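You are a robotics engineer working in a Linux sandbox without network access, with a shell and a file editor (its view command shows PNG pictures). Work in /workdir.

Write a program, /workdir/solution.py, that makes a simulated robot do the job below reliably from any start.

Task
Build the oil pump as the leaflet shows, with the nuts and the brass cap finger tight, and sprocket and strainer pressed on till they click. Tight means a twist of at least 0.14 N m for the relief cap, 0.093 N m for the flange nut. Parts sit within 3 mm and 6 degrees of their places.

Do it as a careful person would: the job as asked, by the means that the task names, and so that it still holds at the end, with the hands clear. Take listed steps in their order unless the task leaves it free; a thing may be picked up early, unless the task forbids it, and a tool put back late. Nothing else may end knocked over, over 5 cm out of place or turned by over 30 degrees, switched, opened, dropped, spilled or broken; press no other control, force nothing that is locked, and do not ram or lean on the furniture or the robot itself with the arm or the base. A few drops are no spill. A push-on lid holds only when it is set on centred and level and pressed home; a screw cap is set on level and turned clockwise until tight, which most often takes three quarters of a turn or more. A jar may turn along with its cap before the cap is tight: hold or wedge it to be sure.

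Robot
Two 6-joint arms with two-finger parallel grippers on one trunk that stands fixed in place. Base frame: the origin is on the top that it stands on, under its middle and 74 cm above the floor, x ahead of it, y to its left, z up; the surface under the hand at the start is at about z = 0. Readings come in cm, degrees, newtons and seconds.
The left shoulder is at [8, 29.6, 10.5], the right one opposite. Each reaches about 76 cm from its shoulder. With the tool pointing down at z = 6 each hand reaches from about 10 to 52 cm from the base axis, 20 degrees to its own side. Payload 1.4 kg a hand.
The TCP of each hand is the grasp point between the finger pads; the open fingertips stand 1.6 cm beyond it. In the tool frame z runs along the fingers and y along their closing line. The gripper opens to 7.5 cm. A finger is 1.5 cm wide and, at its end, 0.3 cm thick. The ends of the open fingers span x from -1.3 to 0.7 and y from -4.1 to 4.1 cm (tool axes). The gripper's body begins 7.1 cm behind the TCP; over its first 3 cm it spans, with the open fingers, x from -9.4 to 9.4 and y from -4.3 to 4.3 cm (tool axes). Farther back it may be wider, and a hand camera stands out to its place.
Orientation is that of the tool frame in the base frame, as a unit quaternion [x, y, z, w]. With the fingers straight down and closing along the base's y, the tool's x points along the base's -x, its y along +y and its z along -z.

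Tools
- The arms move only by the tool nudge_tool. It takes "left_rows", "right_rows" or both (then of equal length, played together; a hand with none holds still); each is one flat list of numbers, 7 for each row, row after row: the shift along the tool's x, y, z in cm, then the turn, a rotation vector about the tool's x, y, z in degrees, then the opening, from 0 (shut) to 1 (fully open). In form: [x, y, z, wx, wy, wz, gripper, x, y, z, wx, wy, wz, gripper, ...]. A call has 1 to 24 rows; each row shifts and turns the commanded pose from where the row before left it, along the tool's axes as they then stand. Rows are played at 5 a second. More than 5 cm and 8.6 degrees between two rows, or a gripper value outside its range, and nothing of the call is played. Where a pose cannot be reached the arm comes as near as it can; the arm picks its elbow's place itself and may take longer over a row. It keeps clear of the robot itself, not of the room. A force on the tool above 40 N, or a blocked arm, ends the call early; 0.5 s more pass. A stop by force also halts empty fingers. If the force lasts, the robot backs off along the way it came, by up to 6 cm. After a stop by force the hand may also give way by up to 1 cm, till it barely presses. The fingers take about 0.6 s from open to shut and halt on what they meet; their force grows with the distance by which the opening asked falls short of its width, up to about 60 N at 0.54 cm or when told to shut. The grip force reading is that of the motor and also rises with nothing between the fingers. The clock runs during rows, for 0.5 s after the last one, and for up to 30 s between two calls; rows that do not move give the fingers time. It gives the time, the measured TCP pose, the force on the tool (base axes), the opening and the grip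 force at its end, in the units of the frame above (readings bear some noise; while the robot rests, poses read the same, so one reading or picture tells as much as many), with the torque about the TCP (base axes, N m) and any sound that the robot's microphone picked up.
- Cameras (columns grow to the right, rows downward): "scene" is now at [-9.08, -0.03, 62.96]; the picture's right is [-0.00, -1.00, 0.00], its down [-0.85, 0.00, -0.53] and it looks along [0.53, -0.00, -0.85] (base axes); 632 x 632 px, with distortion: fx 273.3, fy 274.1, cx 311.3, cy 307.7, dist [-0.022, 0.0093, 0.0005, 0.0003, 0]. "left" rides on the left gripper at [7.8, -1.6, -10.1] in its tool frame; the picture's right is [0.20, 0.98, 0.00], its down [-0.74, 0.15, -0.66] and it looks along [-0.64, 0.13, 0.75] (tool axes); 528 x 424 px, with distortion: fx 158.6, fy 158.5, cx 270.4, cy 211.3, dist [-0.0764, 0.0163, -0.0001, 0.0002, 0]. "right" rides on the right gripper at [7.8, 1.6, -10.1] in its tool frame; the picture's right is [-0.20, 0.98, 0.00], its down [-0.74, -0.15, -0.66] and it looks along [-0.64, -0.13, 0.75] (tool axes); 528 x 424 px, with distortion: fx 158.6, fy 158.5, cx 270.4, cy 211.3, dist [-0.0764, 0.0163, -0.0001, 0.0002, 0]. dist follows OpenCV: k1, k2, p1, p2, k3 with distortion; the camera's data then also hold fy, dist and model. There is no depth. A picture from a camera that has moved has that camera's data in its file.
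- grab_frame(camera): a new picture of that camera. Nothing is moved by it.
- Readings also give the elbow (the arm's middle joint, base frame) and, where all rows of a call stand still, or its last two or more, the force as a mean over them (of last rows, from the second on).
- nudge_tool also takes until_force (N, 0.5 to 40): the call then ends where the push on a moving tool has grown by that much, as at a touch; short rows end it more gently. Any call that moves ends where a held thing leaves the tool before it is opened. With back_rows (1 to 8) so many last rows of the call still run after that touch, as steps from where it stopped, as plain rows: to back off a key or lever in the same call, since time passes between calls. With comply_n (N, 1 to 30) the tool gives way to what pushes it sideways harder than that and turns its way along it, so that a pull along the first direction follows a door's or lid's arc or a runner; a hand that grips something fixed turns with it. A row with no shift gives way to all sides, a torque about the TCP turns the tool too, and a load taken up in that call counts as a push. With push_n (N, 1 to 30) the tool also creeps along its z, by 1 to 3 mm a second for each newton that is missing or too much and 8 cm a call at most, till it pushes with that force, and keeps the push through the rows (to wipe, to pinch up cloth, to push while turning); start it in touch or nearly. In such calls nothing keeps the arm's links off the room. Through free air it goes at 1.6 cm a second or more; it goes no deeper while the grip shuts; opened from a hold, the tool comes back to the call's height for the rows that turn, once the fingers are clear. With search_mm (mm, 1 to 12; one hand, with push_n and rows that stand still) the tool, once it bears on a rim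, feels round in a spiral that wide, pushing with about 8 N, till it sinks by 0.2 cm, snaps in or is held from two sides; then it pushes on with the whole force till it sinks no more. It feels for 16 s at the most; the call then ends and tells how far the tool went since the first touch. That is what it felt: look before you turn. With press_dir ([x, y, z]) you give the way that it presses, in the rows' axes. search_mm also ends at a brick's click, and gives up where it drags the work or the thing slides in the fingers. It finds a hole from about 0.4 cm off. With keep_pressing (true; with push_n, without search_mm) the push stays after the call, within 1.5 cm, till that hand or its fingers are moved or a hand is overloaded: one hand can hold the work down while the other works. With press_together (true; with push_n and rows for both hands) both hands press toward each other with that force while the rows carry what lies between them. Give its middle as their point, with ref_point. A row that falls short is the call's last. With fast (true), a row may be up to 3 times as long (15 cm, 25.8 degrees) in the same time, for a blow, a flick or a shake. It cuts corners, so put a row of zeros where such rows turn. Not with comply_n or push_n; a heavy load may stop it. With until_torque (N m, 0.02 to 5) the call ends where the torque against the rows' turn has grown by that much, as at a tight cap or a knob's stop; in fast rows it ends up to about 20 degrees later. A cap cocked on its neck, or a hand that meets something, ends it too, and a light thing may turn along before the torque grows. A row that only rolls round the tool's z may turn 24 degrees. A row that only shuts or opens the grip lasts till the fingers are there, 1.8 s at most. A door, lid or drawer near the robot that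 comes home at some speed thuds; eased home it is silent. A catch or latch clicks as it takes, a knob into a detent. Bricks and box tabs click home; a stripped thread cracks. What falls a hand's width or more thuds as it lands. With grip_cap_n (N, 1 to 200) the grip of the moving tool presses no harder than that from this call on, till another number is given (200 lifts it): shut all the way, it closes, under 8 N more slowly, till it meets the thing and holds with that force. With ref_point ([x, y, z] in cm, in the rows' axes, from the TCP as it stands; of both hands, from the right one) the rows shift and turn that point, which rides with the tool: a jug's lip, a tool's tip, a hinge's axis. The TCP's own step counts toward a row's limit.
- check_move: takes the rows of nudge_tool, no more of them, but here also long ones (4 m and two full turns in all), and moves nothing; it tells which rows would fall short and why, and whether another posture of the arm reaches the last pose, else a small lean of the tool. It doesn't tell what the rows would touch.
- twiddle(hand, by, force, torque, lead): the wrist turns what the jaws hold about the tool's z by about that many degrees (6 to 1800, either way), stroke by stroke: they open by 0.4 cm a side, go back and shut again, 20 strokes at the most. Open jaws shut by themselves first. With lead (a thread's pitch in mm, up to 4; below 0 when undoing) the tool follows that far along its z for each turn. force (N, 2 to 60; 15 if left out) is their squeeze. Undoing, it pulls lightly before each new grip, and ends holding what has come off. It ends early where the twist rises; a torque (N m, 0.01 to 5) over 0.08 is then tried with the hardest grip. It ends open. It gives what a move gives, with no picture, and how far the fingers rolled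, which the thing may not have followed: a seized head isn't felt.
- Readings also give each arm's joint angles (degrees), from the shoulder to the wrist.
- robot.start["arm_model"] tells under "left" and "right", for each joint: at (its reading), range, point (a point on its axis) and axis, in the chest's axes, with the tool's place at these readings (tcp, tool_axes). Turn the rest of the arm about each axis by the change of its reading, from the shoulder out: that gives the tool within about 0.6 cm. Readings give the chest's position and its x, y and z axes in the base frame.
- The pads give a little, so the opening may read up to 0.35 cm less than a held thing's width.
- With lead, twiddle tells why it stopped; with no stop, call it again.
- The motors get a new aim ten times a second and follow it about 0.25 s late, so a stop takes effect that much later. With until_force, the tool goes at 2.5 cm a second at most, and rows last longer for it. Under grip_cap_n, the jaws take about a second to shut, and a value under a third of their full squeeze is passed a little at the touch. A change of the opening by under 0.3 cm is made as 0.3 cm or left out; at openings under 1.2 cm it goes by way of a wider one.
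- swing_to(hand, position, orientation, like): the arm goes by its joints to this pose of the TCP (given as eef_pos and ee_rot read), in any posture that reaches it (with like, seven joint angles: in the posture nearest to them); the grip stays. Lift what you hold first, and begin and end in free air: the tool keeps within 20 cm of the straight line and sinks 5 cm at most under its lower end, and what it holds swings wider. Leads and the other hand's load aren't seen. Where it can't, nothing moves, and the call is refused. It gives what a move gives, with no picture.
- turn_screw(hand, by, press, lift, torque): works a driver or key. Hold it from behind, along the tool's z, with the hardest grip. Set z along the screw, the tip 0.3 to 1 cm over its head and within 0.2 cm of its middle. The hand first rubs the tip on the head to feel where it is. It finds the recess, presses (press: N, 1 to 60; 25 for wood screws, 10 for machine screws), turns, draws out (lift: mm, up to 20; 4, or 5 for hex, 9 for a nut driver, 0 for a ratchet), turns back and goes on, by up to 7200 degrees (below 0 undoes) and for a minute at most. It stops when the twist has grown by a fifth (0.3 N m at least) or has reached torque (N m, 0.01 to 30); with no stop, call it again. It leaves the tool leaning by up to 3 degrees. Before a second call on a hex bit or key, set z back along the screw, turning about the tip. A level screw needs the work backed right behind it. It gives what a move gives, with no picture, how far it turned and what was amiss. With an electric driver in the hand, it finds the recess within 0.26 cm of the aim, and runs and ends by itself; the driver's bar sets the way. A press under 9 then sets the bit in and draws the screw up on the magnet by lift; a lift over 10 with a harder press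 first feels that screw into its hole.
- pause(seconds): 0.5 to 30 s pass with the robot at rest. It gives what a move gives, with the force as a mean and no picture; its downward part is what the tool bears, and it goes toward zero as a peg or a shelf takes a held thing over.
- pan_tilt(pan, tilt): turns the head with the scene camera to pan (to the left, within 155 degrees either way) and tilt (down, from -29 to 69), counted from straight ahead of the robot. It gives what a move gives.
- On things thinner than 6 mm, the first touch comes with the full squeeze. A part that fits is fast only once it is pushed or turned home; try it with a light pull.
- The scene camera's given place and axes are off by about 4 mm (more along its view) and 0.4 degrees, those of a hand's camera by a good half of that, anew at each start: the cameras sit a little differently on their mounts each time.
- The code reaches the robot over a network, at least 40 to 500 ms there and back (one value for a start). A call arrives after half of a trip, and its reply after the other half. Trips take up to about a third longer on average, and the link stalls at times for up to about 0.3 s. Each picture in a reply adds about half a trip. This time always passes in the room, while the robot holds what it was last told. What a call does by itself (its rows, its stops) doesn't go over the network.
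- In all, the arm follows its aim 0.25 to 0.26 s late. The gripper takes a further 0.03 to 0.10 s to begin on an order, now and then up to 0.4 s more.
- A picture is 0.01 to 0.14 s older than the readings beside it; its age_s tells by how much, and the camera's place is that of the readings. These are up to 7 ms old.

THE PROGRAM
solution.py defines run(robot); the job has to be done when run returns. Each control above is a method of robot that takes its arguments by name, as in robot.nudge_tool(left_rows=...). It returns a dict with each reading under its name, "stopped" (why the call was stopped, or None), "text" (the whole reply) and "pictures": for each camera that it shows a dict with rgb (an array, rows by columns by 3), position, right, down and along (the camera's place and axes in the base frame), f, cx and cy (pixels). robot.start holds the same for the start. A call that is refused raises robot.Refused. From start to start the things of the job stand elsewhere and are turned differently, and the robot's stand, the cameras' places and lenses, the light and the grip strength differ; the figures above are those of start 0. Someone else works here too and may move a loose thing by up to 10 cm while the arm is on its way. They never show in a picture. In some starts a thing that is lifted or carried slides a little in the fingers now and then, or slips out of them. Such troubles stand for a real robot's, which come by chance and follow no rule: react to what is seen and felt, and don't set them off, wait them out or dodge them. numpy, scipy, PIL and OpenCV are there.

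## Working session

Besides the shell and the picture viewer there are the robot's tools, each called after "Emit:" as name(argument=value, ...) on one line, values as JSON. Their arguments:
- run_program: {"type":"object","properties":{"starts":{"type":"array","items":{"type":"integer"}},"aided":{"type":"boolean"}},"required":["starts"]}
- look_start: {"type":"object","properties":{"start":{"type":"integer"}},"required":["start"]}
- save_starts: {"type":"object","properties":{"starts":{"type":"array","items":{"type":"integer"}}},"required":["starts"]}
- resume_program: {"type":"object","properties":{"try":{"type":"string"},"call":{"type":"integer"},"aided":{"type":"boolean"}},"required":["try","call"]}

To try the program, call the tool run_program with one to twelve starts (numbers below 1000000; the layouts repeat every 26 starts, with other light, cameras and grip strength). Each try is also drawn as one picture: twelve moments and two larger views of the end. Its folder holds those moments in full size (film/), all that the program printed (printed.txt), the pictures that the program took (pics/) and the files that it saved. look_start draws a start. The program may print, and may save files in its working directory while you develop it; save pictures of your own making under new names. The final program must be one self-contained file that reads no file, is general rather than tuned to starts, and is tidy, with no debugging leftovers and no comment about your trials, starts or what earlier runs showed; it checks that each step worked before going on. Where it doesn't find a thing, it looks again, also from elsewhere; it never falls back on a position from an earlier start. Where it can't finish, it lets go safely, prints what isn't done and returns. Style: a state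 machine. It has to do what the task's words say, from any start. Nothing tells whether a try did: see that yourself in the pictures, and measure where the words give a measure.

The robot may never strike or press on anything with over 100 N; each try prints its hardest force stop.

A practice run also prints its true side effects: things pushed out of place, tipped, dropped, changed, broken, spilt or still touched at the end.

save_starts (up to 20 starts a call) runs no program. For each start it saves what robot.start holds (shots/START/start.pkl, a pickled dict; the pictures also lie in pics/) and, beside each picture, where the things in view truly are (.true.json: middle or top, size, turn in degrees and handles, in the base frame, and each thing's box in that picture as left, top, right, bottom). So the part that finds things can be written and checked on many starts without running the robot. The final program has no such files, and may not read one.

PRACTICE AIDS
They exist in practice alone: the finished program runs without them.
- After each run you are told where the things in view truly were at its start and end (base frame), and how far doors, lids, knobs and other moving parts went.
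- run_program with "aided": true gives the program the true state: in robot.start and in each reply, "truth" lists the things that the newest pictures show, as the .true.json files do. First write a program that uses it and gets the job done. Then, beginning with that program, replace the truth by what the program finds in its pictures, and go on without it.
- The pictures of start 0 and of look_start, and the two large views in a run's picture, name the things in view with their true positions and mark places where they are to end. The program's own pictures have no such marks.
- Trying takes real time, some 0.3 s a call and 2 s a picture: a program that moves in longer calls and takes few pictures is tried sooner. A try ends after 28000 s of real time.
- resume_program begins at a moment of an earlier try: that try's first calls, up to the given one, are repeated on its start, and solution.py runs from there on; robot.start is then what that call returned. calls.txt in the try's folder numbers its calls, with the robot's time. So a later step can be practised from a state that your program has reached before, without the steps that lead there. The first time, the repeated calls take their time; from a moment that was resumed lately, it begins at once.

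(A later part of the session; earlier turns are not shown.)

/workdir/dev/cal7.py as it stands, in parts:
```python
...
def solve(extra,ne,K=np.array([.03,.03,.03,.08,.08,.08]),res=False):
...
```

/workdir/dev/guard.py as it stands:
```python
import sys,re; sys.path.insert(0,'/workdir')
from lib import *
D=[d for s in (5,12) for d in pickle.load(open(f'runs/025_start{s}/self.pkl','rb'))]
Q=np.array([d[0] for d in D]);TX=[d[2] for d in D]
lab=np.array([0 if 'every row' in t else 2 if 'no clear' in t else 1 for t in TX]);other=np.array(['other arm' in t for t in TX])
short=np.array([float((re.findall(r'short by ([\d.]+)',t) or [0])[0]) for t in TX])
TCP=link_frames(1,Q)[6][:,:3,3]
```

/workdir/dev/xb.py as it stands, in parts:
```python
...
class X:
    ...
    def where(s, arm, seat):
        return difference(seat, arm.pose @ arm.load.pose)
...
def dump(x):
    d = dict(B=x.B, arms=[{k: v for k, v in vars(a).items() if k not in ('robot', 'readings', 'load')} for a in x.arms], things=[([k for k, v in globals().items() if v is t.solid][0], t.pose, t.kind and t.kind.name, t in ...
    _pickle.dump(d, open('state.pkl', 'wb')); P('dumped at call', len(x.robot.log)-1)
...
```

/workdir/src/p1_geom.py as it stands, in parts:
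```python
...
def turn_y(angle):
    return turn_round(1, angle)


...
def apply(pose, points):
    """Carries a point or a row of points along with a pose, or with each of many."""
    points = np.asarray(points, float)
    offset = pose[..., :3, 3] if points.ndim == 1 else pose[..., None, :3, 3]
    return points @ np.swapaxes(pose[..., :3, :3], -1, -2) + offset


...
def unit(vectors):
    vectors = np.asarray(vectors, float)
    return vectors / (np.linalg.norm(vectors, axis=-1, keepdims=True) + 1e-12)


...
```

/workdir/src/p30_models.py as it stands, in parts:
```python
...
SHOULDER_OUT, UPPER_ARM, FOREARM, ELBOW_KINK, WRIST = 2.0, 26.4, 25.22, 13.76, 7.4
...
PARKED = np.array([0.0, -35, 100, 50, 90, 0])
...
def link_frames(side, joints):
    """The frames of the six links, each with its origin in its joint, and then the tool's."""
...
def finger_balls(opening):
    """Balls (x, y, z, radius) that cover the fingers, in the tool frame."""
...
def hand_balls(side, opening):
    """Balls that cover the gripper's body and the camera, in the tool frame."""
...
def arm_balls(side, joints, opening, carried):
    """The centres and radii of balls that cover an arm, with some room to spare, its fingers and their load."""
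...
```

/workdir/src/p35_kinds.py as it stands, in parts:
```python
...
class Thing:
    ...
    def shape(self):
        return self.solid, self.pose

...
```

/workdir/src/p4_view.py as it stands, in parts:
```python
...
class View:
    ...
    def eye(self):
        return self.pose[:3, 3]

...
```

```bash
cd /workdir && cat src/p92_job.py; cat dev/trace.py; cat mk.sh; ls dev
```

```text
# ---------------------------------------------------------------------------
# The state machine
# ---------------------------------------------------------------------------

SETBACKS_ALLOWED = 9


class State(Enum):
    GET_READY = auto()
    SEARCH = auto()
    INSPECT = auto()
    SLIDE = auto()
    TAKE = auto()
    SET_DOWN = auto()
    SET_IN = auto()
    PRESS = auto()
    LET_GO = auto()
    SCREW = auto()
    CHECK = auto()
    REGRIP = auto()
    RECOVER = auto()
    FINISH = auto()
    DONE = auto()


class Job:
    """Each state has a method of its name that does its work and gives the next state."""

    def __init__(self, robot):
        readings = dict(robot.start)
        self.robot = robot
        self.bench = Bench([Arm(robot, readings, name) for name in SIDE])
        self.lookout = Lookout(robot, self.bench)
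        self.fitter = Fitter(self.bench, self.lookout)
        self.to_do = list(STEPS)
        self.thing = self.grasp = self.taken_from = self.seat = None
        self.fastened = False

    def run(self):
        state = State.GET_READY
        while state is not State.DONE and self.bench.setbacks < 2 * SETBACKS_ALLOWED:
            try:
                state = getattr(self, state.name.lower())()
            except (Setback, self.robot.Refused, np.linalg.LinAlgError, cv2.error) as trouble:
                print(f"Setback in {state.name}: {trouble}")
                self.bench.setbacks += 1
                state = State.RECOVER
        print("Not done: " + ", ".join(step.kind.name for step in self.to_do) if self.to_do else "The pump is built.")

    @property
    def step(self):
        return self.to_do[0]

    @property
    def arm(self):
        return self.grasp.arm

    def seats(self):
        """The poses in which the step's part may end."""
        body, headings = self.bench.body.pose, np.array(ALL_ROUND)
        if self.step.kind is LID:
            headings = np.zeros(1)
        elif self.step.kind is SHORT:
            mate = next(thing for thing in self.bench.fixed if thing.kind is LONG)
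            headings = np.arange(SHORT.period / 2, 360, SHORT.period) - bearing((inverse(body) @ mate.pose)[:3, 0])
        return body @ shift(*self.step.place, self.step.home) @ turn_z(headings)

    def kinds_to_do(self):
        return [step.kind for step in self.to_do]

    def plans(self, things, arms):
        """Yields things, each with a grasp or None: one that takes it to its seat, or to a better place on the bench."""
        for sure, choose, thing in itertools.product((True, False), (choose_grasp, choose_relay), things):
            if not (sure and choose is choose_relay and self.bench.setbacks > SETBACKS_ALLOWED / 2):
                yield thing, choose(self.bench, thing, Errand(self.seats(), self.step.stations, sure), arms)
        for thing in things:
            yield thing, choose_slide(self.bench, thing, arms)

    def plan(self, things, arms):
        """The first plan that works out for any of the things that is of the step's kind."""
        things = [thing for thing in things if thing.kind is self.step.kind]
        for thing, grasp in self.plans(things, arms):
            if grasp and self.bench.has_way(grasp.arm, backed_off(thing.pose @ grasp.tool)):
                return thing, grasp
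            if grasp and len(arms) > 1:
                plans = (self.plan(things, [arm]) for arm in sorted(arms, key=lambda arm: arm is grasp.arm))
                return next(filter(all, plans), (None, None))
        return None, None

    def is_in_seat(self):
        """Whether the part that the hand holds, or held till just now, is guided by its seat."""
        foot = self.arm.load_pose[:3, 3]
        return length((foot - self.seats()[0, :3, 3])[:2]) < 0.7 and foot[2] < self.step.mouth - GUIDED_DEPTH

    def get_ready(self):
        for arm in self.bench.arms:
            heading = turn_z(arm.joints[0] * arm.side)
            over_bench = shift(*arm_root(arm.side)[:2], 13) @ heading @ shift(17, 0, 0) @ turn_y(5) @ POINTING_DOWN
            arm.follow([joints_for(arm.side, over_bench)])
            arm.renew_aim()
            arm.find_camera()
            arm.follow([np.r_[arm.aim[0], DRAWN_IN[1:]], PARKED])
        self.lookout.find_fixtures()
        for arm in self.bench.arms:
            self.lookout.walk_round_body(arm)
        return State.SEARCH

    def search(self):
        if self.lookout.in_doubt([self.step.kind]):
            self.lookout.search(self.kinds_to_do())
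        if self.lookout.missing([self.step.kind]):
            self.bench.setbacks += SETBACKS_ALLOWED // 3
            raise Setback(f"the {self.step.kind.name} is not to be found")
        return State.INSPECT

    def inspect(self):
        things = sorted((thing for thing in self.bench.loose if thing.kind is self.step.kind),
                        key=lambda thing: -thing.support)
        first = self.bench.setbacks // 3 % len(things)
        things = things[first:] + things[:first]
        thing, grasp = self.plan(things, self.bench.arms)
        arm, parts = self.lookout.inspect((thing or things[0]).middle, [grasp.arm] if grasp else self.bench.arms,
                                          self.kinds_to_do())
        self.thing, self.grasp = self.plan(parts, [arm])
        if self.grasp is None:
            raise Setback(f"there is no {self.step.kind.name} to be gripped where it was seen")
        return State.TAKE if self.grasp.width else State.SLIDE

    def slide(self):
        self.fitter.slide(self.thing, self.grasp)
        self.bench.setbacks += 1
        return State.SEARCH

    def take(self):
        self.taken_from = self.thing.pose
        self.fitter.take(self.thing, self.grasp)
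        for_seat = length(self.grasp.target[:3, 3] - self.seats()[0, :3, 3]) < 0.1
        return State.SET_IN if for_seat else State.SET_DOWN

    def set_down(self):
        self.fitter.set_down(self.grasp)
        self.bench.setbacks += 1
        return State.SEARCH if self.bench.setbacks <= SETBACKS_ALLOWED else State.FINISH

    def set_in(self):
        self.seat, self.fastened = self.grasp.target, False
        self.fitter.set_in(self.arm, self.step, self.seat)
        return State.PRESS if self.step.clicks and not self.arm.heard_click else State.LET_GO

    def press(self):
        self.fitter.push(self.arm, self.step, self.step.force)
        return State.LET_GO

    def let_go(self):
        self.fastened |= self.step.clicks and self.arm.heard_click
        self.arm.relax()
        left = straying(self.seat, self.arm.load_pose)
        self.thing.pose = self.seat @ shift(0, 0, max(left[2], 0)) @ turn_z(left[5])
        self.bench.fixed.append(self.thing)
        self.fitter.let_go(self.arm, self.thing, self.grasp.width)
        return State.SCREW if self.step.pitch else State.CHECK

    def screw(self):
        self.grasp = self.fitter.screw(self.step, self.thing, self.seat)
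        self.fastened = True
        return State.CHECK

    def check(self):
        step, found = self.step, self.fitter.look_over(self.arm, self.thing, self.seat)
        if found:
            self.thing.pose = self.seat @ shift(0, 0, max(found.pose[2, 3] - step.home, 0)) @ turn_z(straying(self.seat, found.pose)[5])
        elif not self.fastened:
            self.lookout.search(self.kinds_to_do())
            if step.kind not in self.lookout.missing(self.kinds_to_do()):
                self.bench.fixed.remove(self.thing)
                raise Setback(f"the {step.kind.name} has come off its seat")
        if self.thing.pose[2, 3] > step.home + HEIGHT_TOLERANCE or ((step.pitch or step.clicks) and not self.fastened):
            self.bench.setbacks += 2
            return State.FINISH if self.bench.setbacks > SETBACKS_ALLOWED else State.SCREW if step.pitch else State.REGRIP
        self.thing.pose[2, 3] = step.home
        self.to_do.pop(0)
        self.thing, self.bench.setbacks = None, 0
        return State.SEARCH if self.to_do else State.FINISH

    def regrip(self):
        self.grasp = self.fitter.regrip(self.thing)
        self.arm.heard_click = False
        return State.PRESS

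    def recover(self):
        if self.bench.body is None:
            return State.GET_READY if self.bench.setbacks < 3 else State.DONE
        for arm in self.bench.arms:
            if arm.load and self.is_in_seat():
                return State.LET_GO
            if not arm.is_parked:
                arm.relax()
                if arm.load is None or arm.width < EMPTY_GRIP:
                    arm.load = None
                    arm.set_opening(arm.width + 1.0)
                self.fitter.draw_back(arm)
            if arm.load:
                self.grasp.target = choose_place(self.bench, self.grasp, self.taken_from)
                return State.SET_DOWN
        if not self.to_do or self.bench.setbacks > SETBACKS_ALLOWED:
            return State.FINISH
        return State.CHECK if self.thing in self.bench.fixed else State.SEARCH

    def finish(self):
        self.bench.park()
        return State.DONE


def run(robot):
    Job(robot).run()
import pickle as _pickle, time as _time, traceback as _tb
np.set_printoptions(suppress=True, linewidth=200)
_TR = open('trace.txt', 'w')
def _f(x):
    if isinstance(x, (np.ndarray, float, np.floating)): return np.round(np.asarray(x, float), 2).tolist()
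    return x
def P(*a): print(f'[{len(REC.log)-1} {REC.t:.0f}]', *map(_f, a), flush=True, file=_TR)
class Recorder:
    def __init__(s, robot):
        s.r = robot; s.start = robot.start; s.Refused = robot.Refused; s.log = []; s.t = 0; s.truth = []; globals()['REC'] = s; s.keep('start', {}, robot.start)
    def keep(s, name, kw, o):
        pics = {c: {k: v for k, v in p.items() if k != 'rgb'} for c, p in (o.get('pictures') or {}).items()}
        s.log.append((name, kw, {k: v for k, v in o.items() if k != 'pictures'}, pics))
        s.t = o.get('t', s.t)
        if 'truth' in o: s.truth = o['truth']
        if o.get('heard'): P('HEARD', o['heard'])
        if o.get('stopped') and 'torque grew' not in o['stopped']: P('STOP', o['stopped'][:110])
        for k in o:
            if 'out of reach' in k: P('SHORT', k[:5], o[k], o[k.split()[0]+'_joint angles'])
        return o
    def __getattr__(s, name):
        def call(**kw):
            try: o = getattr(s.r, name)(**kw)
            except s.Refused as e:
                s.log.append((name, kw, {'refused': str(e)}, {})); P('REFUSED', name, str(e)[:150]); raise
            return s.keep(name, kw, o)
        return call
def _wrap(cls, name, after=None, before=None):
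    old = getattr(cls, name)
    def new(*a, **k):
        pre = before(*a, **k) if before else None
        r = old(*a, **k)
        if after: after(r, pre, *a, **k)
        return r
    setattr(cls, name, new)
def _tru(kind, near):
    ts = [t for t in REC.truth if t['name'] == kind.name]
    if not ts: return ''
    t = min(ts, key=lambda t: length(np.subtract(t['centre'], near))); return ('T', t['centre'], t['yaw'], t['tilt'])
def _state(name):
    old = getattr(Job, name)
    def new(j):
        P('==', name.upper(), j.step.kind.name if j.to_do else '')
        try: r = old(j)
        except Exception as e:
            P('!! SETBACK', type(e).__name__, str(e)[:150], [f'{x.name}:{x.lineno}' for x in _tb.extract_tb(e.__traceback__) if x.name != 'new'][1:]); raise
        if name == 'inspect':
            g = j.grasp; P('  grasp', g.arm.name, 'lean', float(180-tilt_of(g.tool)), 'w', g.width, g.opening, 'merit', g.merit, 'q', g.arm.joints_at(j.thing.pose @ g.tool).round(), g.arm.joints_at(g.target @ g.tool).round(), 'to', g.target[:3, 3])
        if name == 'get_ready': P('  body', j.bench.body.pose[:2, 3], bearing(j.bench.body.pose[:3, 0]), [a.errors[:11].round(1).tolist() for a in j.bench.arms])
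        return r
    setattr(Job, name, new)
for _s in State:
    if _s is not State.DONE: _state(_s.name.lower())
_FITS = []
_fit0 = fit
def fit(*a, **k):
    r = _fit0(*a, **k); _FITS.append(round(r.support, 2)); return r
def _F(arm): return np.r_[arm.readings[arm.name+'_contact_force'], arm.readings[arm.name+'_ft_torque'][2]]
_mark = lambda *a, **k: len(_FITS)
_wrap(Lookout, 'inspect', lambda r, _, s, p, arms, k: P('  inspect', p[:2].round(), r[0] and r[0].name, [(t.kind.name, _f(t.middle), round(float(tilt_of(t.pose))), round(t.support, 2)) for t in r[1]]))
_wrap(Arm, 'take_bearings', lambda r, pre, a, *x: (not r or length(difference(pre[0], a.pose)[:3]) > .15) and P('   bearings', r, _FITS[pre[1]:], difference(pre[0], a.pose)), lambda a, *x: (a.pose, _mark()))
_wrap(Fitter, 'take', lambda r, pre, s, t, g: P('  took', _FITS[pre:], g.arm.width, 'slip', (t.pose @ g.tool)[:3, 3]), _mark)
_wrap(Fitter, 'look_at_load', lambda r, pre, s, a, v: P('   inhand', _FITS[pre[1]:], a.width, straying(shift(pad_point(.25)), a.load.pose @ inverse(pre[0]) @ shift(pad_point(.25)))), lambda s, a, v: (a.load.pose, _mark()))
_wrap(Fitter, 'lower', lambda r, pre, s, a, p, *x: P('   lowered', pre, '->', difference(p, a.load_pose), _F(a)), lambda s, a, p, *x: difference(p, a.load_pose)[:3])
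_wrap(Fitter, 'seen_height', lambda r, _, s, a: P('   height', r, a.load_pose[2, 3], _tru(a.load.kind, a.pose[:3, 3])))
_wrap(Arm, 'bear_down', lambda r, _, a, p, F: P('    bear', F, a.load_pose[2, 3] if a.load else a.pose[2, 3], _F(a)))
_wrap(Fitter, 'see_seated', lambda r, pre, s, a, t, *x: P('   seated', _FITS[pre:][-4:], r and (r.count, _f(r.pose[2, 3]), _f(straying(t.pose, r.pose))), _tru(t.kind, t.middle)), _mark)
_wrap(Fitter, 'start_thread', lambda r, pre, s, a: P('   thread', r, [(l[2][a.name+'_eef_pos'][2], l[2][a.name+'_contact_force'][2]) for l in REC.log[pre:]]), lambda *a: len(REC.log))
_wrap(Fitter, 'slide', lambda r, pre, s, t, g: P('   slid', pre, t.middle, _tru(t.kind, t.middle)), lambda s, t, g: t.middle)
_mv0 = Arm.move
def _mv(a, *p, **k):
    if 'until_torque' not in k: return _mv0(a, *p, **k)
    w, f0, T, st = a.width, _F(a)[3], a.pose, 'STOP'
    try: _mv0(a, *p, **k); st = ''
    finally: P('   stroke', 'fast' if 'fast' in k else 'slow', st, round(difference(T, a.pose)[5]), 'w', w, a.width, 'tq', f0, _F(a), difference(a.goal, a.pose)[:3])
Arm.move = _mv
LOOKS = []
def _sn(solid): return next(k for k, v in globals().items() if v is solid)
def _note(v, _, a):
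    b = JOB.bench; fr = [f.name for f in _tb.extract_stack() if f.name not in ('new', '_note', 'look')][-2:]
    LOOKS.append(dict(call=len(REC.log)-1, pic=sum(bool(l[3]) for l in REC.log)-1, arm=a.name, width=a.width, mount=a.mount, pose=v.pose, by=fr, todo=len(JOB.to_do), joints=a.joints,
        fixed=[(_sn(t.solid), t.pose) for t in b.fixed+b.feet], loose=[(_sn(t.solid), t.pose) for t in b.loose], load=a.load and (_sn(a.load.solid), a.load.pose)))
_wrap(Arm, 'look', _note)
_wrap(Arm, 'take_bearings', lambda r, _, a, v, *x: LOOKS[-1].update(pose=v.pose, bearings=r))
def run(robot):
    robot = Recorder(robot); t0 = _time.time()
    try:
        globals()['JOB'] = Job(robot); JOB.run()
    except Exception: P(_tb.format_exc()); raise
    finally:
        _pickle.dump(robot.log, open('log.pkl', 'wb')); _pickle.dump(LOOKS, open('looks.pkl', 'wb')); P('END', _time.time()-t0, _time.process_time())
#!/bin/bash
# mk.sh extra-files... : builds solution.py from src/p*.py plus dev files
cd /workdir
python3 - "$@" <<'P'
import sys,glob
s='\n\n\n'.join(open(f).read().strip('\n') for f in sorted(glob.glob('src/p[0-9]*.py'))+sys.argv[1:])+'\n'
open('solution.py','w').write(s); compile(s,'solution.py','exec'); print(s.count('\n'),'lines')
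P
ba.py
ba2.py
c1.py
c2.py
c3.py
cal1.py
cal2.py
cal3.py
cal4.py
cal5.py
cal6.py
cal7.py
cal8.py
d1.py
d2.py
d3.py
d4.py
d5.py
d6.py
d7.py
err.py
ev.py
fake.py
fing.py
guard.py
idf.py
ih.py
lag.py
leans.py
odd.py
only.py
parts.py
rec.py
replay.py
selfc.py
trace.py
tw.py
x1.py
x2.py
x3.py
x4.py
x5.py
x_cal.py
x_self.py
x_self2.py
xb.py
```

```bash
cd /workdir && ./mk.sh dev/trace.py && cat dev/x_self2.py && cat lib.py | head -60 && python3 - <<'E'
exec(open('dev/guard.py').read())
from collections import Counter
print(Counter(lab), other.sum())
for i in list(np.flatnonzero(lab==2)[:3])+list(np.flatnonzero(lab==1)[:3])+list(np.flatnonzero(other)[:3]): print(TX[i][:420]);print()
E
```

```text
2435 lines
import pickle,time
def run(robot):
    rd=dict(robot.start);arms=[Arm(robot,rd,n) for n in SIDE];a=arms[0];b=Bench(arms);seed=int(abs(rd['left_eef_pos'][1])*1000);rng=np.random.default_rng(seed);out=[]
    for x in arms: x.follow([np.r_[x.aim[0],DRAWN_IN[1:]],PARKED])
    for box,q0,w in ((((-8,-26,1.3),(22,6,9)),[70,-10,110,60,90,0],2.5),(((-2,6,1.3),(28,40,9)),[60,10,85,60,90,0],2.5)):
        a.opening=w;a.follow([np.array(q0,float)]);a.renew_aim();T0=link_frames(a.side,a.aim)[6];t0=time.time()
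        while time.time()-t0<330:
            n=400;P=rng.uniform(*box,(n,3));P[:,2]=1.3+(P[:,2]-1.3)**2/7.7
            T=shift(P)@turn_z(np.degrees(np.arctan2(P[:,1]+30,P[:,0]-6)))@turn_y(-rng.uniform(-35,60,n))@turn_x(rng.normal(0,20,n))@POINTING_DOWN@turn_z(rng.uniform(-118,118,n))
            q=joints_for(1,T);q=q[ease(q)>2];c,r=arm_balls(1,q,w,np.zeros((0,4)));q=q[(c[...,2]-r).min(1)>-.4]
            lifted=link_frames(1,q)[6];c,r=arm_balls(1,q,w,np.zeros((0,4)))
            g=np.min([(t.solid.distance(apply(inverse(t.pose),c[:,4:].reshape(-1,3))).reshape(len(q),-1)-r[4:]).min(1) for t in b.feet+b.fixed+b.bounds],0)
            for x in q[(g>-1.5)&(g<4.5)][:40]:
                S=inverse(T0)@link_frames(a.side,x)[6]
                try: o=robot.check_move(right_rows=[*S[:3,3],*turn_of(S),w/7.5])
                except robot.Refused as e: print(e);continue
                out.append((x,w,o['text']))
    pickle.dump(out,open('self.pkl','wb'));print(len(out))
import glob
from tools import *
for f in sorted(glob.glob('/workdir/src/p[0-9]*.py')):
    exec(compile(open(f).read(),f,'exec'))
def draw(view,items,scale=3,margin=12,others=(),box=None,g=.7):
    px=[]
    for i,(s,T) in enumerate(items):
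        o=Outline(view,s,T,[it for j,it in enumerate(items) if j!=i]+list(others)); px.append(o.place(T)[1])
    allp=np.vstack(px)
    H,W=view.rgb.shape[:2]
    if box is None:
        if len(allp)==0: allp=np.array([[0,0],[W,H]])
        lo=np.maximum(allp.min(0)-margin,0).astype(int);hi=np.minimum(allp.max(0)+margin,[W,H]).astype(int)
    else: lo,hi=np.maximum(np.array(box[:2]),0).astype(int),np.minimum(np.array(box[2:]),[W,H]).astype(int)
    if scale>20: scale=scale/max(hi-lo)
    im=cv2.resize(gam(view.rgb[lo[1]:hi[1],lo[0]:hi[0]],g),None,fx=scale,fy=scale,interpolation=cv2.INTER_CUBIC)
    cols=[(255,0,0),(0,255,255),(255,255,0),(255,0,255),(0,255,0)]
    for i,p in enumerate(px):
        for u in (p-lo+.5)*scale-.5: cv2.circle(im,(int(round(u[0]*8)),int(round(u[1]*8))),6,cols[i%5],-1,cv2.LINE_AA,3)
    return im if H==632 else im[::-1,::-1].copy()
from scipy.spatial import cKDTree
def bundle(build,P,free,obs,rounds=(3,2,2,1.5,1.5),verbose=True):
    """obs: list of dict(view,pose,doubt,pivot,expected,others,key)"""
    P=dict(P)
    for reach in rounds:
        M={}
        for key in {k for o in obs for k in o.get('keys',[None])}:
            bb=(lambda p: build(p,key)) if key is not None else build
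            S=bb(P);D=[]
            for k in free:
                S2=bb({**P,k:P[k]+.02})
                d,i=cKDTree(np.c_[S2.points,S2.along*2,S2.faces[0]*.2]).query(np.c_[S.points,S.along*2,S.faces[0]*.2])
                e=S2.points[i]-S.points;e-=S2.along[i]*np.sum(e*S2.along[i],1)[:,None];e/=.02
                e[np.linalg.norm(e,axis=1)>2]=0;D.append(e)
            M[key]=S,np.stack(D,-1)
        H=np.eye(len(free))*100;g=np.zeros(len(free));sup=[]
        for o in obs:
            vs=o.get('views') or [o['view']];SD=[M[k] for k in o.get('keys',[None]*len(vs))]
            f=fit([x[0] for x in SD],o['pose'],vs,o['doubt'],o.get('pivot'),o.get('others',()),reaches=(reach+1,reach),expected=o['expected']);o['pose']=f.pose;o['support']=f.support;sup.append(f.support)
            ols=[(Outline(v,S,f.pose,o.get('others',())),D) for v,(S,D) in zip(vs,SD)];ols=[x for x in ols if len(x[0].index)>4]
            if not ols: continue
            pts,gain,way,w,DD=(np.concatenate(c) for c in zip(*[ol.measure(f.pose,reach)+(D[ol.index],) for ol,D in ols]))
            w=w/(1+(way/(.4*reach))**2)**2
            pv=o.get('pivot'); pv=shift(o['expected'][:3,3]) if pv is None else pv
            gl=gain@pv[:3,:3];A=np.c_[gl,np.radians(np.cross(apply(inverse(pv),pts),gl))];B=np.einsum('ni,nik->nk',gain@f.pose[:3,:3],DD)
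            K=np.diag(1/np.square(o['doubt']));st=inverse(pv)@f.pose@inverse(o['expected'])@pv;st=np.r_[st[:3,3],turn_of(st)]
            Haa=A.T@(A*w[:,None])+K;Hab=A.T@(B*w[:,None])
            H+=B.T@(B*w[:,None])-Hab.T@np.linalg.solve(Haa,Hab);g+=B.T@(w*way)-Hab.T@np.linalg.solve(Haa,A.T@(w*way)-K@st)
        st=np.linalg.solve(H,g)
        for k,s in zip(free,st): P[k]=round(float(P[k]+np.clip(s,-.2,.2)),3)
        if verbose: print(reach,np.mean(sup).round(3),np.abs(st).max().round(3),end=' | ')
    print()
    return P
def toolpose(o,h):
    T=shift(o[h+'_eef_pos']);T[:3,:3]=Rot.from_quat(o[h+'_ee_rot']).as_matrix();return T
def mount0(h):
    sg=1 if h=='right' else -1
    T=shift(7.8,1.6*sg,-10.1);r=unit([-.203*sg,.979,0]);a=unit([-.643,-.1333*sg,.7543]);T[:3,:3]=Rot.from_matrix(np.c_[r,np.cross(a,r),a]).as_matrix();return T
def calib_mount(h,V):
    vs=[];ss=[]
Counter({np.int64(0): 8165, np.int64(2): 2445, np.int64(1): 537}) 442
right hand would fall short: row 1 (row 1: the arm would meet the robot's body; short by 4.0 cm and 7.0 degrees; no clear posture reaches the last pose from here)

right hand would fall short: row 1 (row 1: the arm would meet the robot's body; short by 7.7 cm and 20.0 degrees; no clear posture reaches the last pose from here; it does with the tool turned by [7.0, -13.0, 4.0] degrees about the base axes)

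right hand would fall short: row 1 (row 1: the arm would meet the robot's body; short by 4.3 cm and 16.0 degrees; no clear posture reaches the last pose from here)

right hand would fall short: row 1 (row 1: the arm would meet the robot's body; short by 9.7 cm and 55.0 degrees; another posture of the arm reaches the last pose)

right hand would fall short: row 1 (row 1: the arm would meet the robot's body; short by 6.6 cm and 10.0 degrees; another posture of the arm reaches the last pose)

right hand would fall short: row 1 (row 1: the arm would meet the robot's body; short by 8.8 cm and 34.0 degrees; another posture of the arm reaches the last pose)

right hand would fall short: row 1 (row 1: the arm would meet the other arm; short by 5.8 cm and 16.0 degrees; no clear posture reaches the last pose from here; it does with the tool turned by [-3.0, 9.0, 12.0] degrees about the base axes)

right hand would fall short: row 1 (row 1: the arm would meet the other arm; short by 1.8 cm and 2.0 degrees; no clear posture reaches the last pose from here; it does with the tool turned by [1.0, 12.0, 9.0] degrees about the base axes)

right hand would fall short: row 1 (row 1: the arm would meet the other arm; short by 0.7 cm and 2.0 degrees; no clear posture reaches the last pose from here; it does with the tool turned by [11.0, -9.0, -4.0] degrees about the base axes)
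```

```bash
cd /workdir && cat > dev/guardfit.py <<'E'
exec(open('dev/guard.py').read())
k=lab!=1;Qk=Q[k];y=lab[k]==2;oth=other[k]
C,R=arm_balls(1,Qk,2.5,np.zeros((0,4)));C=C.astype(np.float32)
nh=len(hand_balls(1,2.5))
G=np.r_[[0]*4,[1]*6,[2]*3,[3]*12,[4]*12,[5]*3,[6],[7]*5,[8],[9]*len(finger_balls(2.5))]
GN='upper fore wrist slides housing neck motor bracket camera fingers'.split()
assert len(G)==len(R)
def box(P,c,h):
    d=np.abs(P-np.float32(c))-np.float32(h);return np.linalg.norm(np.maximum(d,0),axis=-1)+np.minimum(d.max(-1),0)
def cyl(P,c,r,z):
    a=np.hypot(P[...,0]-c[0],P[...,1]-c[1])-r;b=P[...,2]-z
    return np.hypot(np.maximum(a,0),np.maximum(b,0))+np.minimum(np.maximum(a,b),0)
pl,sz=arm_balls(-1,PARKED,7.5,np.zeros((0,4)))
DO=np.full(C.shape[:2],99.,np.float32);WO=np.zeros(C.shape[:2],int)
for j,(p,s) in enumerate(zip(pl,sz)):
    d=np.linalg.norm(C-np.float32(p),axis=-1)-s;WO[d<DO]=G[min(j,len(G)-1)];DO=np.minimum(DO,d)
ua=unit(C[:,1:2]-C[:,:1]);fs=C-C[:,:1]+8*ua
DS=np.linalg.norm(np.cross(fs,ua),axis=-1);DS[:,:13]=99;DB=np.linalg.norm(fs,axis=-1);DB[:,:13]=99
A=C.copy();A[...,1]=np.abs(A[...,1])
P0=dict(px=6,phx=4,phy=10.5,ph=1.5,br=6,bh=12,bx=6,fx=5,fy=5,fh=3,pr=3,mo=1.5,ms=4.8,mb=7.3,m=1,sx=8,sr=5,**{g:0 for g in GN[1:-1]})
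def gaps(p):
    r=R+np.array([p.get(g,0) for g in GN])[G]
    o=[box(A,(p['px'],30,0),(p['phx'],p['phy'],p['ph']))-p['m'],cyl(A,(p['bx'],30),p['br'],p['bh'])-p['m'],box(C,(0,0,0),(p['fx'],p['fy'],p['fh']))-p['m'],cyl(C,(0,0),p['pr'],70)-p['m'],DO-p['mo'],DS-p['ms'],DB-p['mb'],np.linalg.norm(C-np.float32((p['sx'],30,10.5)),axis=-1)-p['sr']-p['m']]
    return np.array([(x-r)[:,4:] for x in o])
ON='plate base polefoot pole other upper shoulder oshoulder'.split()
E
cat > tmp/g1.py <<'E'
exec(open('dev/guardfit.py').read())
def report(p):
    g=gaps(p);m=g.min(2);w=m.argmin(0);mm=m.min(0)
    print('err',np.mean((mm<0)!=y).round(3))
    for i,n in enumerate(ON):
        s=w==i;print(n,s.sum(),[(b,int((s&(mm>=b)&(mm<b+.5)).sum()),round(float(y[s&(mm>=b)&(mm<b+.5)].mean()),2)) for b in np.arange(-1.5,3,.5) if (s&(mm>=b)&(mm<b+.5)).sum()>2])
report(P0)
p=dict(P0);keys=list(p)
for it in range(14):
    g0=gaps(p).min((0,2));T=max(.6*.85**it,.15)
    J=np.array([(gaps({**p,k:p[k]+.05}).min((0,2))-g0)/.05 for k in keys]).T
    pr=1/(1+np.exp(np.clip(g0/T,-30,30)));lik=np.where(y,pr,1-pr);w=lik/(lik+.02)
    H=(J*(w*pr*(1-pr))[:,None]).T@J/T**2+np.eye(len(keys))*6;gr=J.T@(w*(pr-y))/T-np.array([p[k]-P0[k] for k in keys])*1
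    st=np.clip(np.linalg.solve(H,gr),-.6,.6);p={k:round(float(p[k]+s),2) for k,s in zip(keys,st)}
    print(it,np.mean((g0<0)!=y).round(3),end=' ')
print(p);report(p);pickle.dump(p,open('tmp/gp.pkl','wb'))
E
time python3 tmp/g1.py
```

```text
err 0.251
plate 814 [(np.float64(-1.5), 56, 0.82), (np.float64(-1.0), 58, 0.64), (np.float64(-0.5), 68, 0.63), (np.float64(0.0), 58, 0.28), (np.float64(0.5), 63, 0.24), (np.float64(1.0), 49, 0.16), (np.float64(1.5), 71, 0.06), (np.float64(2.0), 56, 0.0), (np.float64(2.5), 62, 0.02)]
base 905 [(np.float64(-1.5), 64, 0.53), (np.float64(-1.0), 78, 0.4), (np.float64(-0.5), 73, 0.33), (np.float64(0.0), 73, 0.16), (np.float64(0.5), 63, 0.14), (np.float64(1.0), 52, 0.1), (np.float64(1.5), 40, 0.05), (np.float64(2.0), 49, 0.0), (np.float64(2.5), 56, 0.02)]
polefoot 997 [(np.float64(-1.5), 65, 0.66), (np.float64(-1.0), 61, 0.34), (np.float64(-0.5), 59, 0.19), (np.float64(0.0), 62, 0.1), (np.float64(0.5), 92, 0.07), (np.float64(1.0), 70, 0.03), (np.float64(1.5), 70, 0.0), (np.float64(2.0), 60, 0.0), (np.float64(2.5), 69, 0.0)]
pole 3584 [(np.float64(-1.5), 306, 0.19), (np.float64(-1.0), 301, 0.1), (np.float64(-0.5), 313, 0.08), (np.float64(0.0), 284, 0.03), (np.float64(0.5), 263, 0.03), (np.float64(1.0), 286, 0.0), (np.float64(1.5), 267, 0.0), (np.float64(2.0), 244, 0.01), (np.float64(2.5), 232, 0.0)]
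other 642 [(np.float64(-1.5), 48, 0.15), (np.float64(-1.0), 37, 0.05), (np.float64(-0.5), 43, 0.05), (np.float64(0.0), 45, 0.07), (np.float64(0.5), 44, 0.07), (np.float64(1.0), 34, 0.0), (np.float64(1.5), 32, 0.0), (np.float64(2.0), 41, 0.02), (np.float64(2.5), 36, 0.0)]
upper 747 [(np.float64(-1.5), 48, 0.31), (np.float64(-1.0), 44, 0.25), (np.float64(-0.5), 31, 0.06), (np.float64(0.0), 35, 0.06), (np.float64(0.5), 29, 0.03), (np.float64(1.0), 22, 0.0), (np.float64(1.5), 21, 0.0), (np.float64(2.0), 8, 0.0), (np.float64(2.5), 10, 0.0)]
shoulder 1844 [(np.float64(-1.5), 137, 0.23), (np.float64(-1.0), 129, 0.16), (np.float64(-0.5), 121, 0.05), (np.float64(0.0), 134, 0.04), (np.float64(0.5), 126, 0.01), (np.float64(1.0), 99, 0.0), (np.float64(1.5), 128, 0.01), (np.float64(2.0), 93, 0.01), (np.float64(2.5), 57, 0.0)]
oshoulder 1077 [(np.float64(-1.5), 74, 0.15), (np.float64(-1.0), 67, 0.12), (np.float64(-0.5), 70, 0.01), (np.float64(0.0), 66, 0.03), (np.float64(0.5), 71, 0.0), (np.float64(1.0), 66, 0.0), (np.float64(1.5), 67, 0.0), (np.float64(2.0), 75, 0.0), (np.float64(2.5), 59, 0.0)]
0 0.251 1 0.118 2 0.081 3 0.065 4 0.055 5 0.047 6 0.044 7 0.042 8 0.041 9 0.039 10 0.038 11 0.038 12 0.038 13 0.037 {'px': 5.66, 'phx': 1.89, 'phy': 8.47, 'ph': 3.86, 'br': 3.43, 'bh': 9.98, 'bx': 5.53, 'fx': 2.12, 'fy': 2.23, 'fh': 4.33, 'pr': -0.27, 'mo': 0.4, 'ms': -0.89, 'mb': 5.36, 'm': 2.7, 'sx': 8.16, 'sr': 2.22, 'fore': -0.86, 'wrist': -1.49, 'slides': -0.89, 'housing': -1.14, 'neck': -1.96, 'motor': -1.2, 'bracket': -1.84, 'camera': -0.82}
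err 0.037
plate 3495 [(np.float64(-1.5), 180, 1.0), (np.float64(-1.0), 189, 0.95), (np.float64(-0.5), 216, 0.73), (np.float64(0.0), 206, 0.28), (np.float64(0.5), 218, 0.06), (np.float64(1.0), 203, 0.02), (np.float64(1.5), 229, 0.0), (np.float64(2.0), 237, 0.0), (np.float64(2.5), 222, 0.0)]
base 354 [(np.float64(-1.5), 11, 1.0), (np.float64(-1.0), 24, 0.83), (np.float64(-0.5), 36, 0.75), (np.float64(0.0), 28, 0.25), (np.float64(0.5), 20, 0.05), (np.float64(1.0), 20, 0.0), (np.float64(1.5), 24, 0.0), (np.float64(2.0), 15, 0.0), (np.float64(2.5), 18, 0.0)]
polefoot 1894 [(np.float64(-1.5), 53, 0.98), (np.float64(-1.0), 75, 0.87), (np.float64(-0.5), 72, 0.67), (np.float64(0.0), 90, 0.4), (np.float64(0.5), 115, 0.06), (np.float64(1.0), 119, 0.0), (np.float64(1.5), 120, 0.01), (np.float64(2.0), 141, 0.02), (np.float64(2.5), 147, 0.0)]
pole 2043 [(np.float64(-0.5), 3, 1.0), (np.float64(0.0), 43, 0.12), (np.float64(0.5), 91, 0.07), (np.float64(1.0), 178, 0.0), (np.float64(1.5), 159, 0.01), (np.float64(2.0), 193, 0.0), (np.float64(2.5), 164, 0.0)]
other 390 [(np.float64(-1.5), 20, 0.9), (np.float64(-1.0), 17, 0.71), (np.float64(-0.5), 19, 0.74), (np.float64(0.0), 24, 0.33), (np.float64(0.5), 25, 0.08), (np.float64(1.0), 31, 0.0), (np.float64(1.5), 23, 0.0), (np.float64(2.0), 18, 0.0), (np.float64(2.5), 28, 0.0)]
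upper 18 [(np.float64(0.5), 5, 0.0), (np.float64(1.0), 3, 0.0), (np.float64(1.5), 3, 0.0)]
shoulder 1311 [(np.float64(-1.5), 66, 1.0), (np.float64(-1.0), 90, 0.97), (np.float64(-0.5), 95, 0.69), (np.float64(0.0), 88, 0.3), (np.float64(0.5), 95, 0.07), (np.float64(1.0), 94, 0.02), (np.float64(1.5), 89, 0.01), (np.float64(2.0), 79, 0.0), (np.float64(2.5), 103, 0.0)]
oshoulder 1105 [(np.float64(-1.5), 45, 1.0), (np.float64(-1.0), 70, 1.0), (np.float64(-0.5), 68, 0.74), (np.float64(0.0), 70, 0.23), (np.float64(0.5), 85, 0.01), (np.float64(1.0), 79, 0.0), (np.float64(1.5), 70, 0.0), (np.float64(2.0), 82, 0.0), (np.float64(2.5), 73, 0.0)]
real	1m42.199s
user	1m32.239s
sys	0m11.509s
```

```bash
cd /workdir && cat > tmp/g2.py <<'E'
exec(open('dev/guard.py').read())
k=lab!=1;Qk=Q[k];y=lab[k]==2;oth=other[k]
F=link_frames(1,Qk);FO=link_frames(-1,PARKED)
def segd(a,b,c,d):
    u,v,w=b-a,d-c,a-c;A=(u*u).sum(-1)+1e-9;B=(u*v).sum(-1);C=(v*v).sum(-1)+1e-9;D=(u*w).sum(-1);E=(v*w).sum(-1)
    s=np.clip((B*E-C*D)/np.maximum(A*C-B*B,1e-9),0,1);t=np.clip((B*s+E)/C,0,1);s=np.clip((B*t-D)/A,0,1)
    return np.linalg.norm(w+s[...,None]*u-t[...,None]*v,axis=-1)
P0=dict(fing=[0,.3,.5,-2.5,1.,-4,1.2],fing2=[-3,1,-3,-6,1,-5,1.2],hous=[-4.4,2,-7.5,3.5],hous2=[-1,-7,-7,2.5],neck=[-4.4,-10,-17,2.5],cam=[8.2,1.6,-10.6,1.5],fore=[-6,0,24.5,3.3],
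 plate=[5.8,7,2,4.2],base=[6,5,5.5],sh=[2,1.5,0,4.5],pf=[0,1.5,5.2],pole=[2.4],upper=[3.5],m=[1.])
def gaps(p):
    T=F[6];H={}
    for n in('fing','fing2'):
        f=p[n]
        for s in(-1,1): H[n+str(s)]=apply(T,(f[0],s*(1.25+f[1]),f[2])),apply(T,(f[3],s*(1.25+f[4]),f[5])),f[6]
    def body(T,F2,side):
        B={}
        f=p['hous'];B['hous']=apply(T,(f[0],-f[1],f[2])),apply(T,(f[0],f[1],f[2])),f[3]
        f=p['hous2'];B['hous2']=apply(T,(f[0],0,f[2])),apply(T,(f[1],0,f[2])),f[3]
        f=p['neck'];B['neck']=apply(T,(f[0],0,f[1])),apply(T,(f[0],0,f[2])),f[3]
        f=p['cam'];c=apply(T,(f[0],side*f[1],f[2]));B['cam']=c,c,f[3]
        f=p['fore'];L=F2@turn_y(ELBOW_KINK);B['fore']=apply(L,(f[0],0,f[1])),apply(L,(f[0],0,f[2])),f[3]
        return B
    H.update(body(T,F[2],1));O={};v=lambda *a:np.array(a,float)
    for s,FF in((-1,F),(1,FO)):
        f=p['plate'];O['plate%d'%s]=v(f[0],s*30-f[1],f[2]),v(f[0],s*30+f[1],f[2]),f[3]
        f=p['base'];O['base%d'%s]=v(f[0],s*30,0),v(f[0],s*30,f[1]),f[2]
        f=p['sh'];O['sh%d'%s]=apply(FF[0],(f[0],-f[1],f[2])),apply(FF[0],(f[0],f[1],f[2])),f[3]
        O['upper%d'%s]=FF[1][...,:3,3],FF[2][...,:3,3],p['upper'][0]
    f=p['pf'];O['pf']=v(f[0],0,f[1]),v(f[0],0,f[1]),f[2]
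    O['pole']=v(0,0,0),v(0,0,70),p['pole'][0]
    for n,(a,b,r) in body(FO[6],FO[2],-1).items(): O['o'+n]=a,b,r+p['m'][0]
    for s in(-1,1): f=p['fing'];O['of%d'%s]=apply(FO[6],(f[0],s*(3.75+f[1]),f[2])),apply(FO[6],(f[3],s*(3.75+f[4]),f[5])),f[6]+p['m'][0]
    N=[(h,o) for h in H for o in O if not(h=='fore' and o in('upper-1','sh-1'))]
    return N,np.array([segd(*H[h][:2],*O[o][:2])-H[h][2]-O[o][2] if (h,o) in ACT or not ACT else np.full(len(y),9.) for h,o in N])
ACT=set()
keys=[(k,i) for k in P0 for i in range(len(P0[k]))];x0=np.array([P0[k][i] for k,i in keys],float)
def un(x):
    p={k:[] for k in P0}
    for (k,i),a in zip(keys,x): p[k].append(float(a))
    return p
x=x0.copy()
for it in range(30):
    ACT=set();N,g=gaps(un(x));T=max(.5*.9**it,.08);g0=g.min(0);ACT={n for n,a in zip(N,g) if ((a<g0+.15)&(np.abs(g0)<3)).any()}
    J=np.array([(gaps(un(x+.03*e))[1].min(0)-g0)/.03 for e in np.eye(len(x))]).T;J[np.abs(g0)>=2.9]=0
    pr=1/(1+np.exp(np.clip(g0/T,-30,30)));lik=np.where(y,pr,1-pr);w=lik/(lik+.005)
    H=(J*(w*pr*(1-pr))[:,None]).T@J/T**2+np.eye(len(keys))*8;gr=J.T@(w*(pr-y))/T-(x-x0)*.3
    x=x+np.clip(np.linalg.solve(H,gr),-.5,.5);print(it,np.mean((g0<0)!=y).round(3),end=' ',flush=True)
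print(un(x.round(2)));pickle.dump(un(x),open('tmp/gp2.pkl','wb'));w=g.argmin(0)
for i,n in enumerate(N):
    s=(w==i)&(np.abs(g0)<2)
    if s.sum()>30: print(n,s.sum(),((g0<0)!=y)[s].sum(),end='; ')
print([(float(b),round(float(y[(g0>=b)&(g0<b+.25)].mean()),2)) for b in np.arange(-1,2,.25)])
E
time timeout 560 python3 tmp/g2.py
```

```text
0 0.07 1 0.046 2 0.039 3 0.034 4 0.033 5 0.035 6 0.035 7 0.037 8 0.035 9 0.038 10 0.034 11 0.036 12 0.034 13 0.036 14 0.034 15 0.035 16 0.035 17 0.032 18 0.034 19 0.034 20 0.033 21 0.034 22 0.031 23 0.036 24 0.034 25 0.034 26 0.034 27 0.035 28 0.032 29 0.039 {'fing': [0.09, -0.37, 1.12, 0.1, 1.98, -5.77, 0.72], 'fing2': [-2.73, 0.29, -1.92, -6.27, 0.88, -5.35, 1.11], 'hous': [-7.19, 2.02, -6.53, 2.48], 'hous2': [-1.72, -5.97, -8.17, 3.98], 'neck': [-4.42, -10.0, -16.85, 2.35], 'cam': [8.53, 1.76, -11.18, 1.41], 'fore': [-5.99, -0.0, 24.49, 3.16], 'plate': [5.83, 6.91, 3.2, 4.59], 'base': [4.68, 4.26, 6.5], 'sh': [0.5, -0.13, -0.38, 6.36], 'pf': [-0.63, 3.11, 5.81], 'pole': [2.01], 'upper': [4.23], 'm': [1.0]}
('fing-1', 'plate-1') 196 15; ('fing-1', 'sh-1') 63 8; ('fing-1', 'plate1') 123 11; ('fing-1', 'pf') 134 11; ('fing1', 'plate-1') 154 10; ('fing1', 'sh-1') 44 6; ('fing1', 'plate1') 290 23; ('fing1', 'sh1') 111 18; ('fing1', 'pf') 201 9; ('fing2-1', 'plate1') 58 4; ('fing21', 'plate-1') 32 1; ('fing21', 'plate1') 113 3; ('fing21', 'sh1') 37 8; ('fing21', 'pf') 43 1; ('hous', 'plate1') 122 17; ('hous', 'sh1') 355 53; ('hous', 'pf') 128 8; ('hous', 'pole') 44 0; ('hous2', 'plate-1') 42 1; ('hous2', 'sh-1') 127 13; ('hous2', 'sh1') 84 10; ('cam', 'plate-1') 163 12; ('cam', 'sh-1') 316 47; ('cam', 'upper-1') 137 17; ('cam', 'plate1') 81 11; ('cam', 'sh1') 213 39; ('cam', 'pf') 183 19; ('cam', 'pole') 137 4; ('fore', 'pole') 90 0; [(-1.0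, 0.93), (-0.75, 0.81), (-0.5, 0.66), (-0.25, 0.48), (0.0, 0.25), (0.25, 0.13), (0.5, 0.04), (0.75, 0.02), (1.0, 0.02), (1.25, 0.01), (1.5, 0.01), (1.75, 0.0)]
real	2m26.757s
user	2m29.426s
sys	0m0.444s
```

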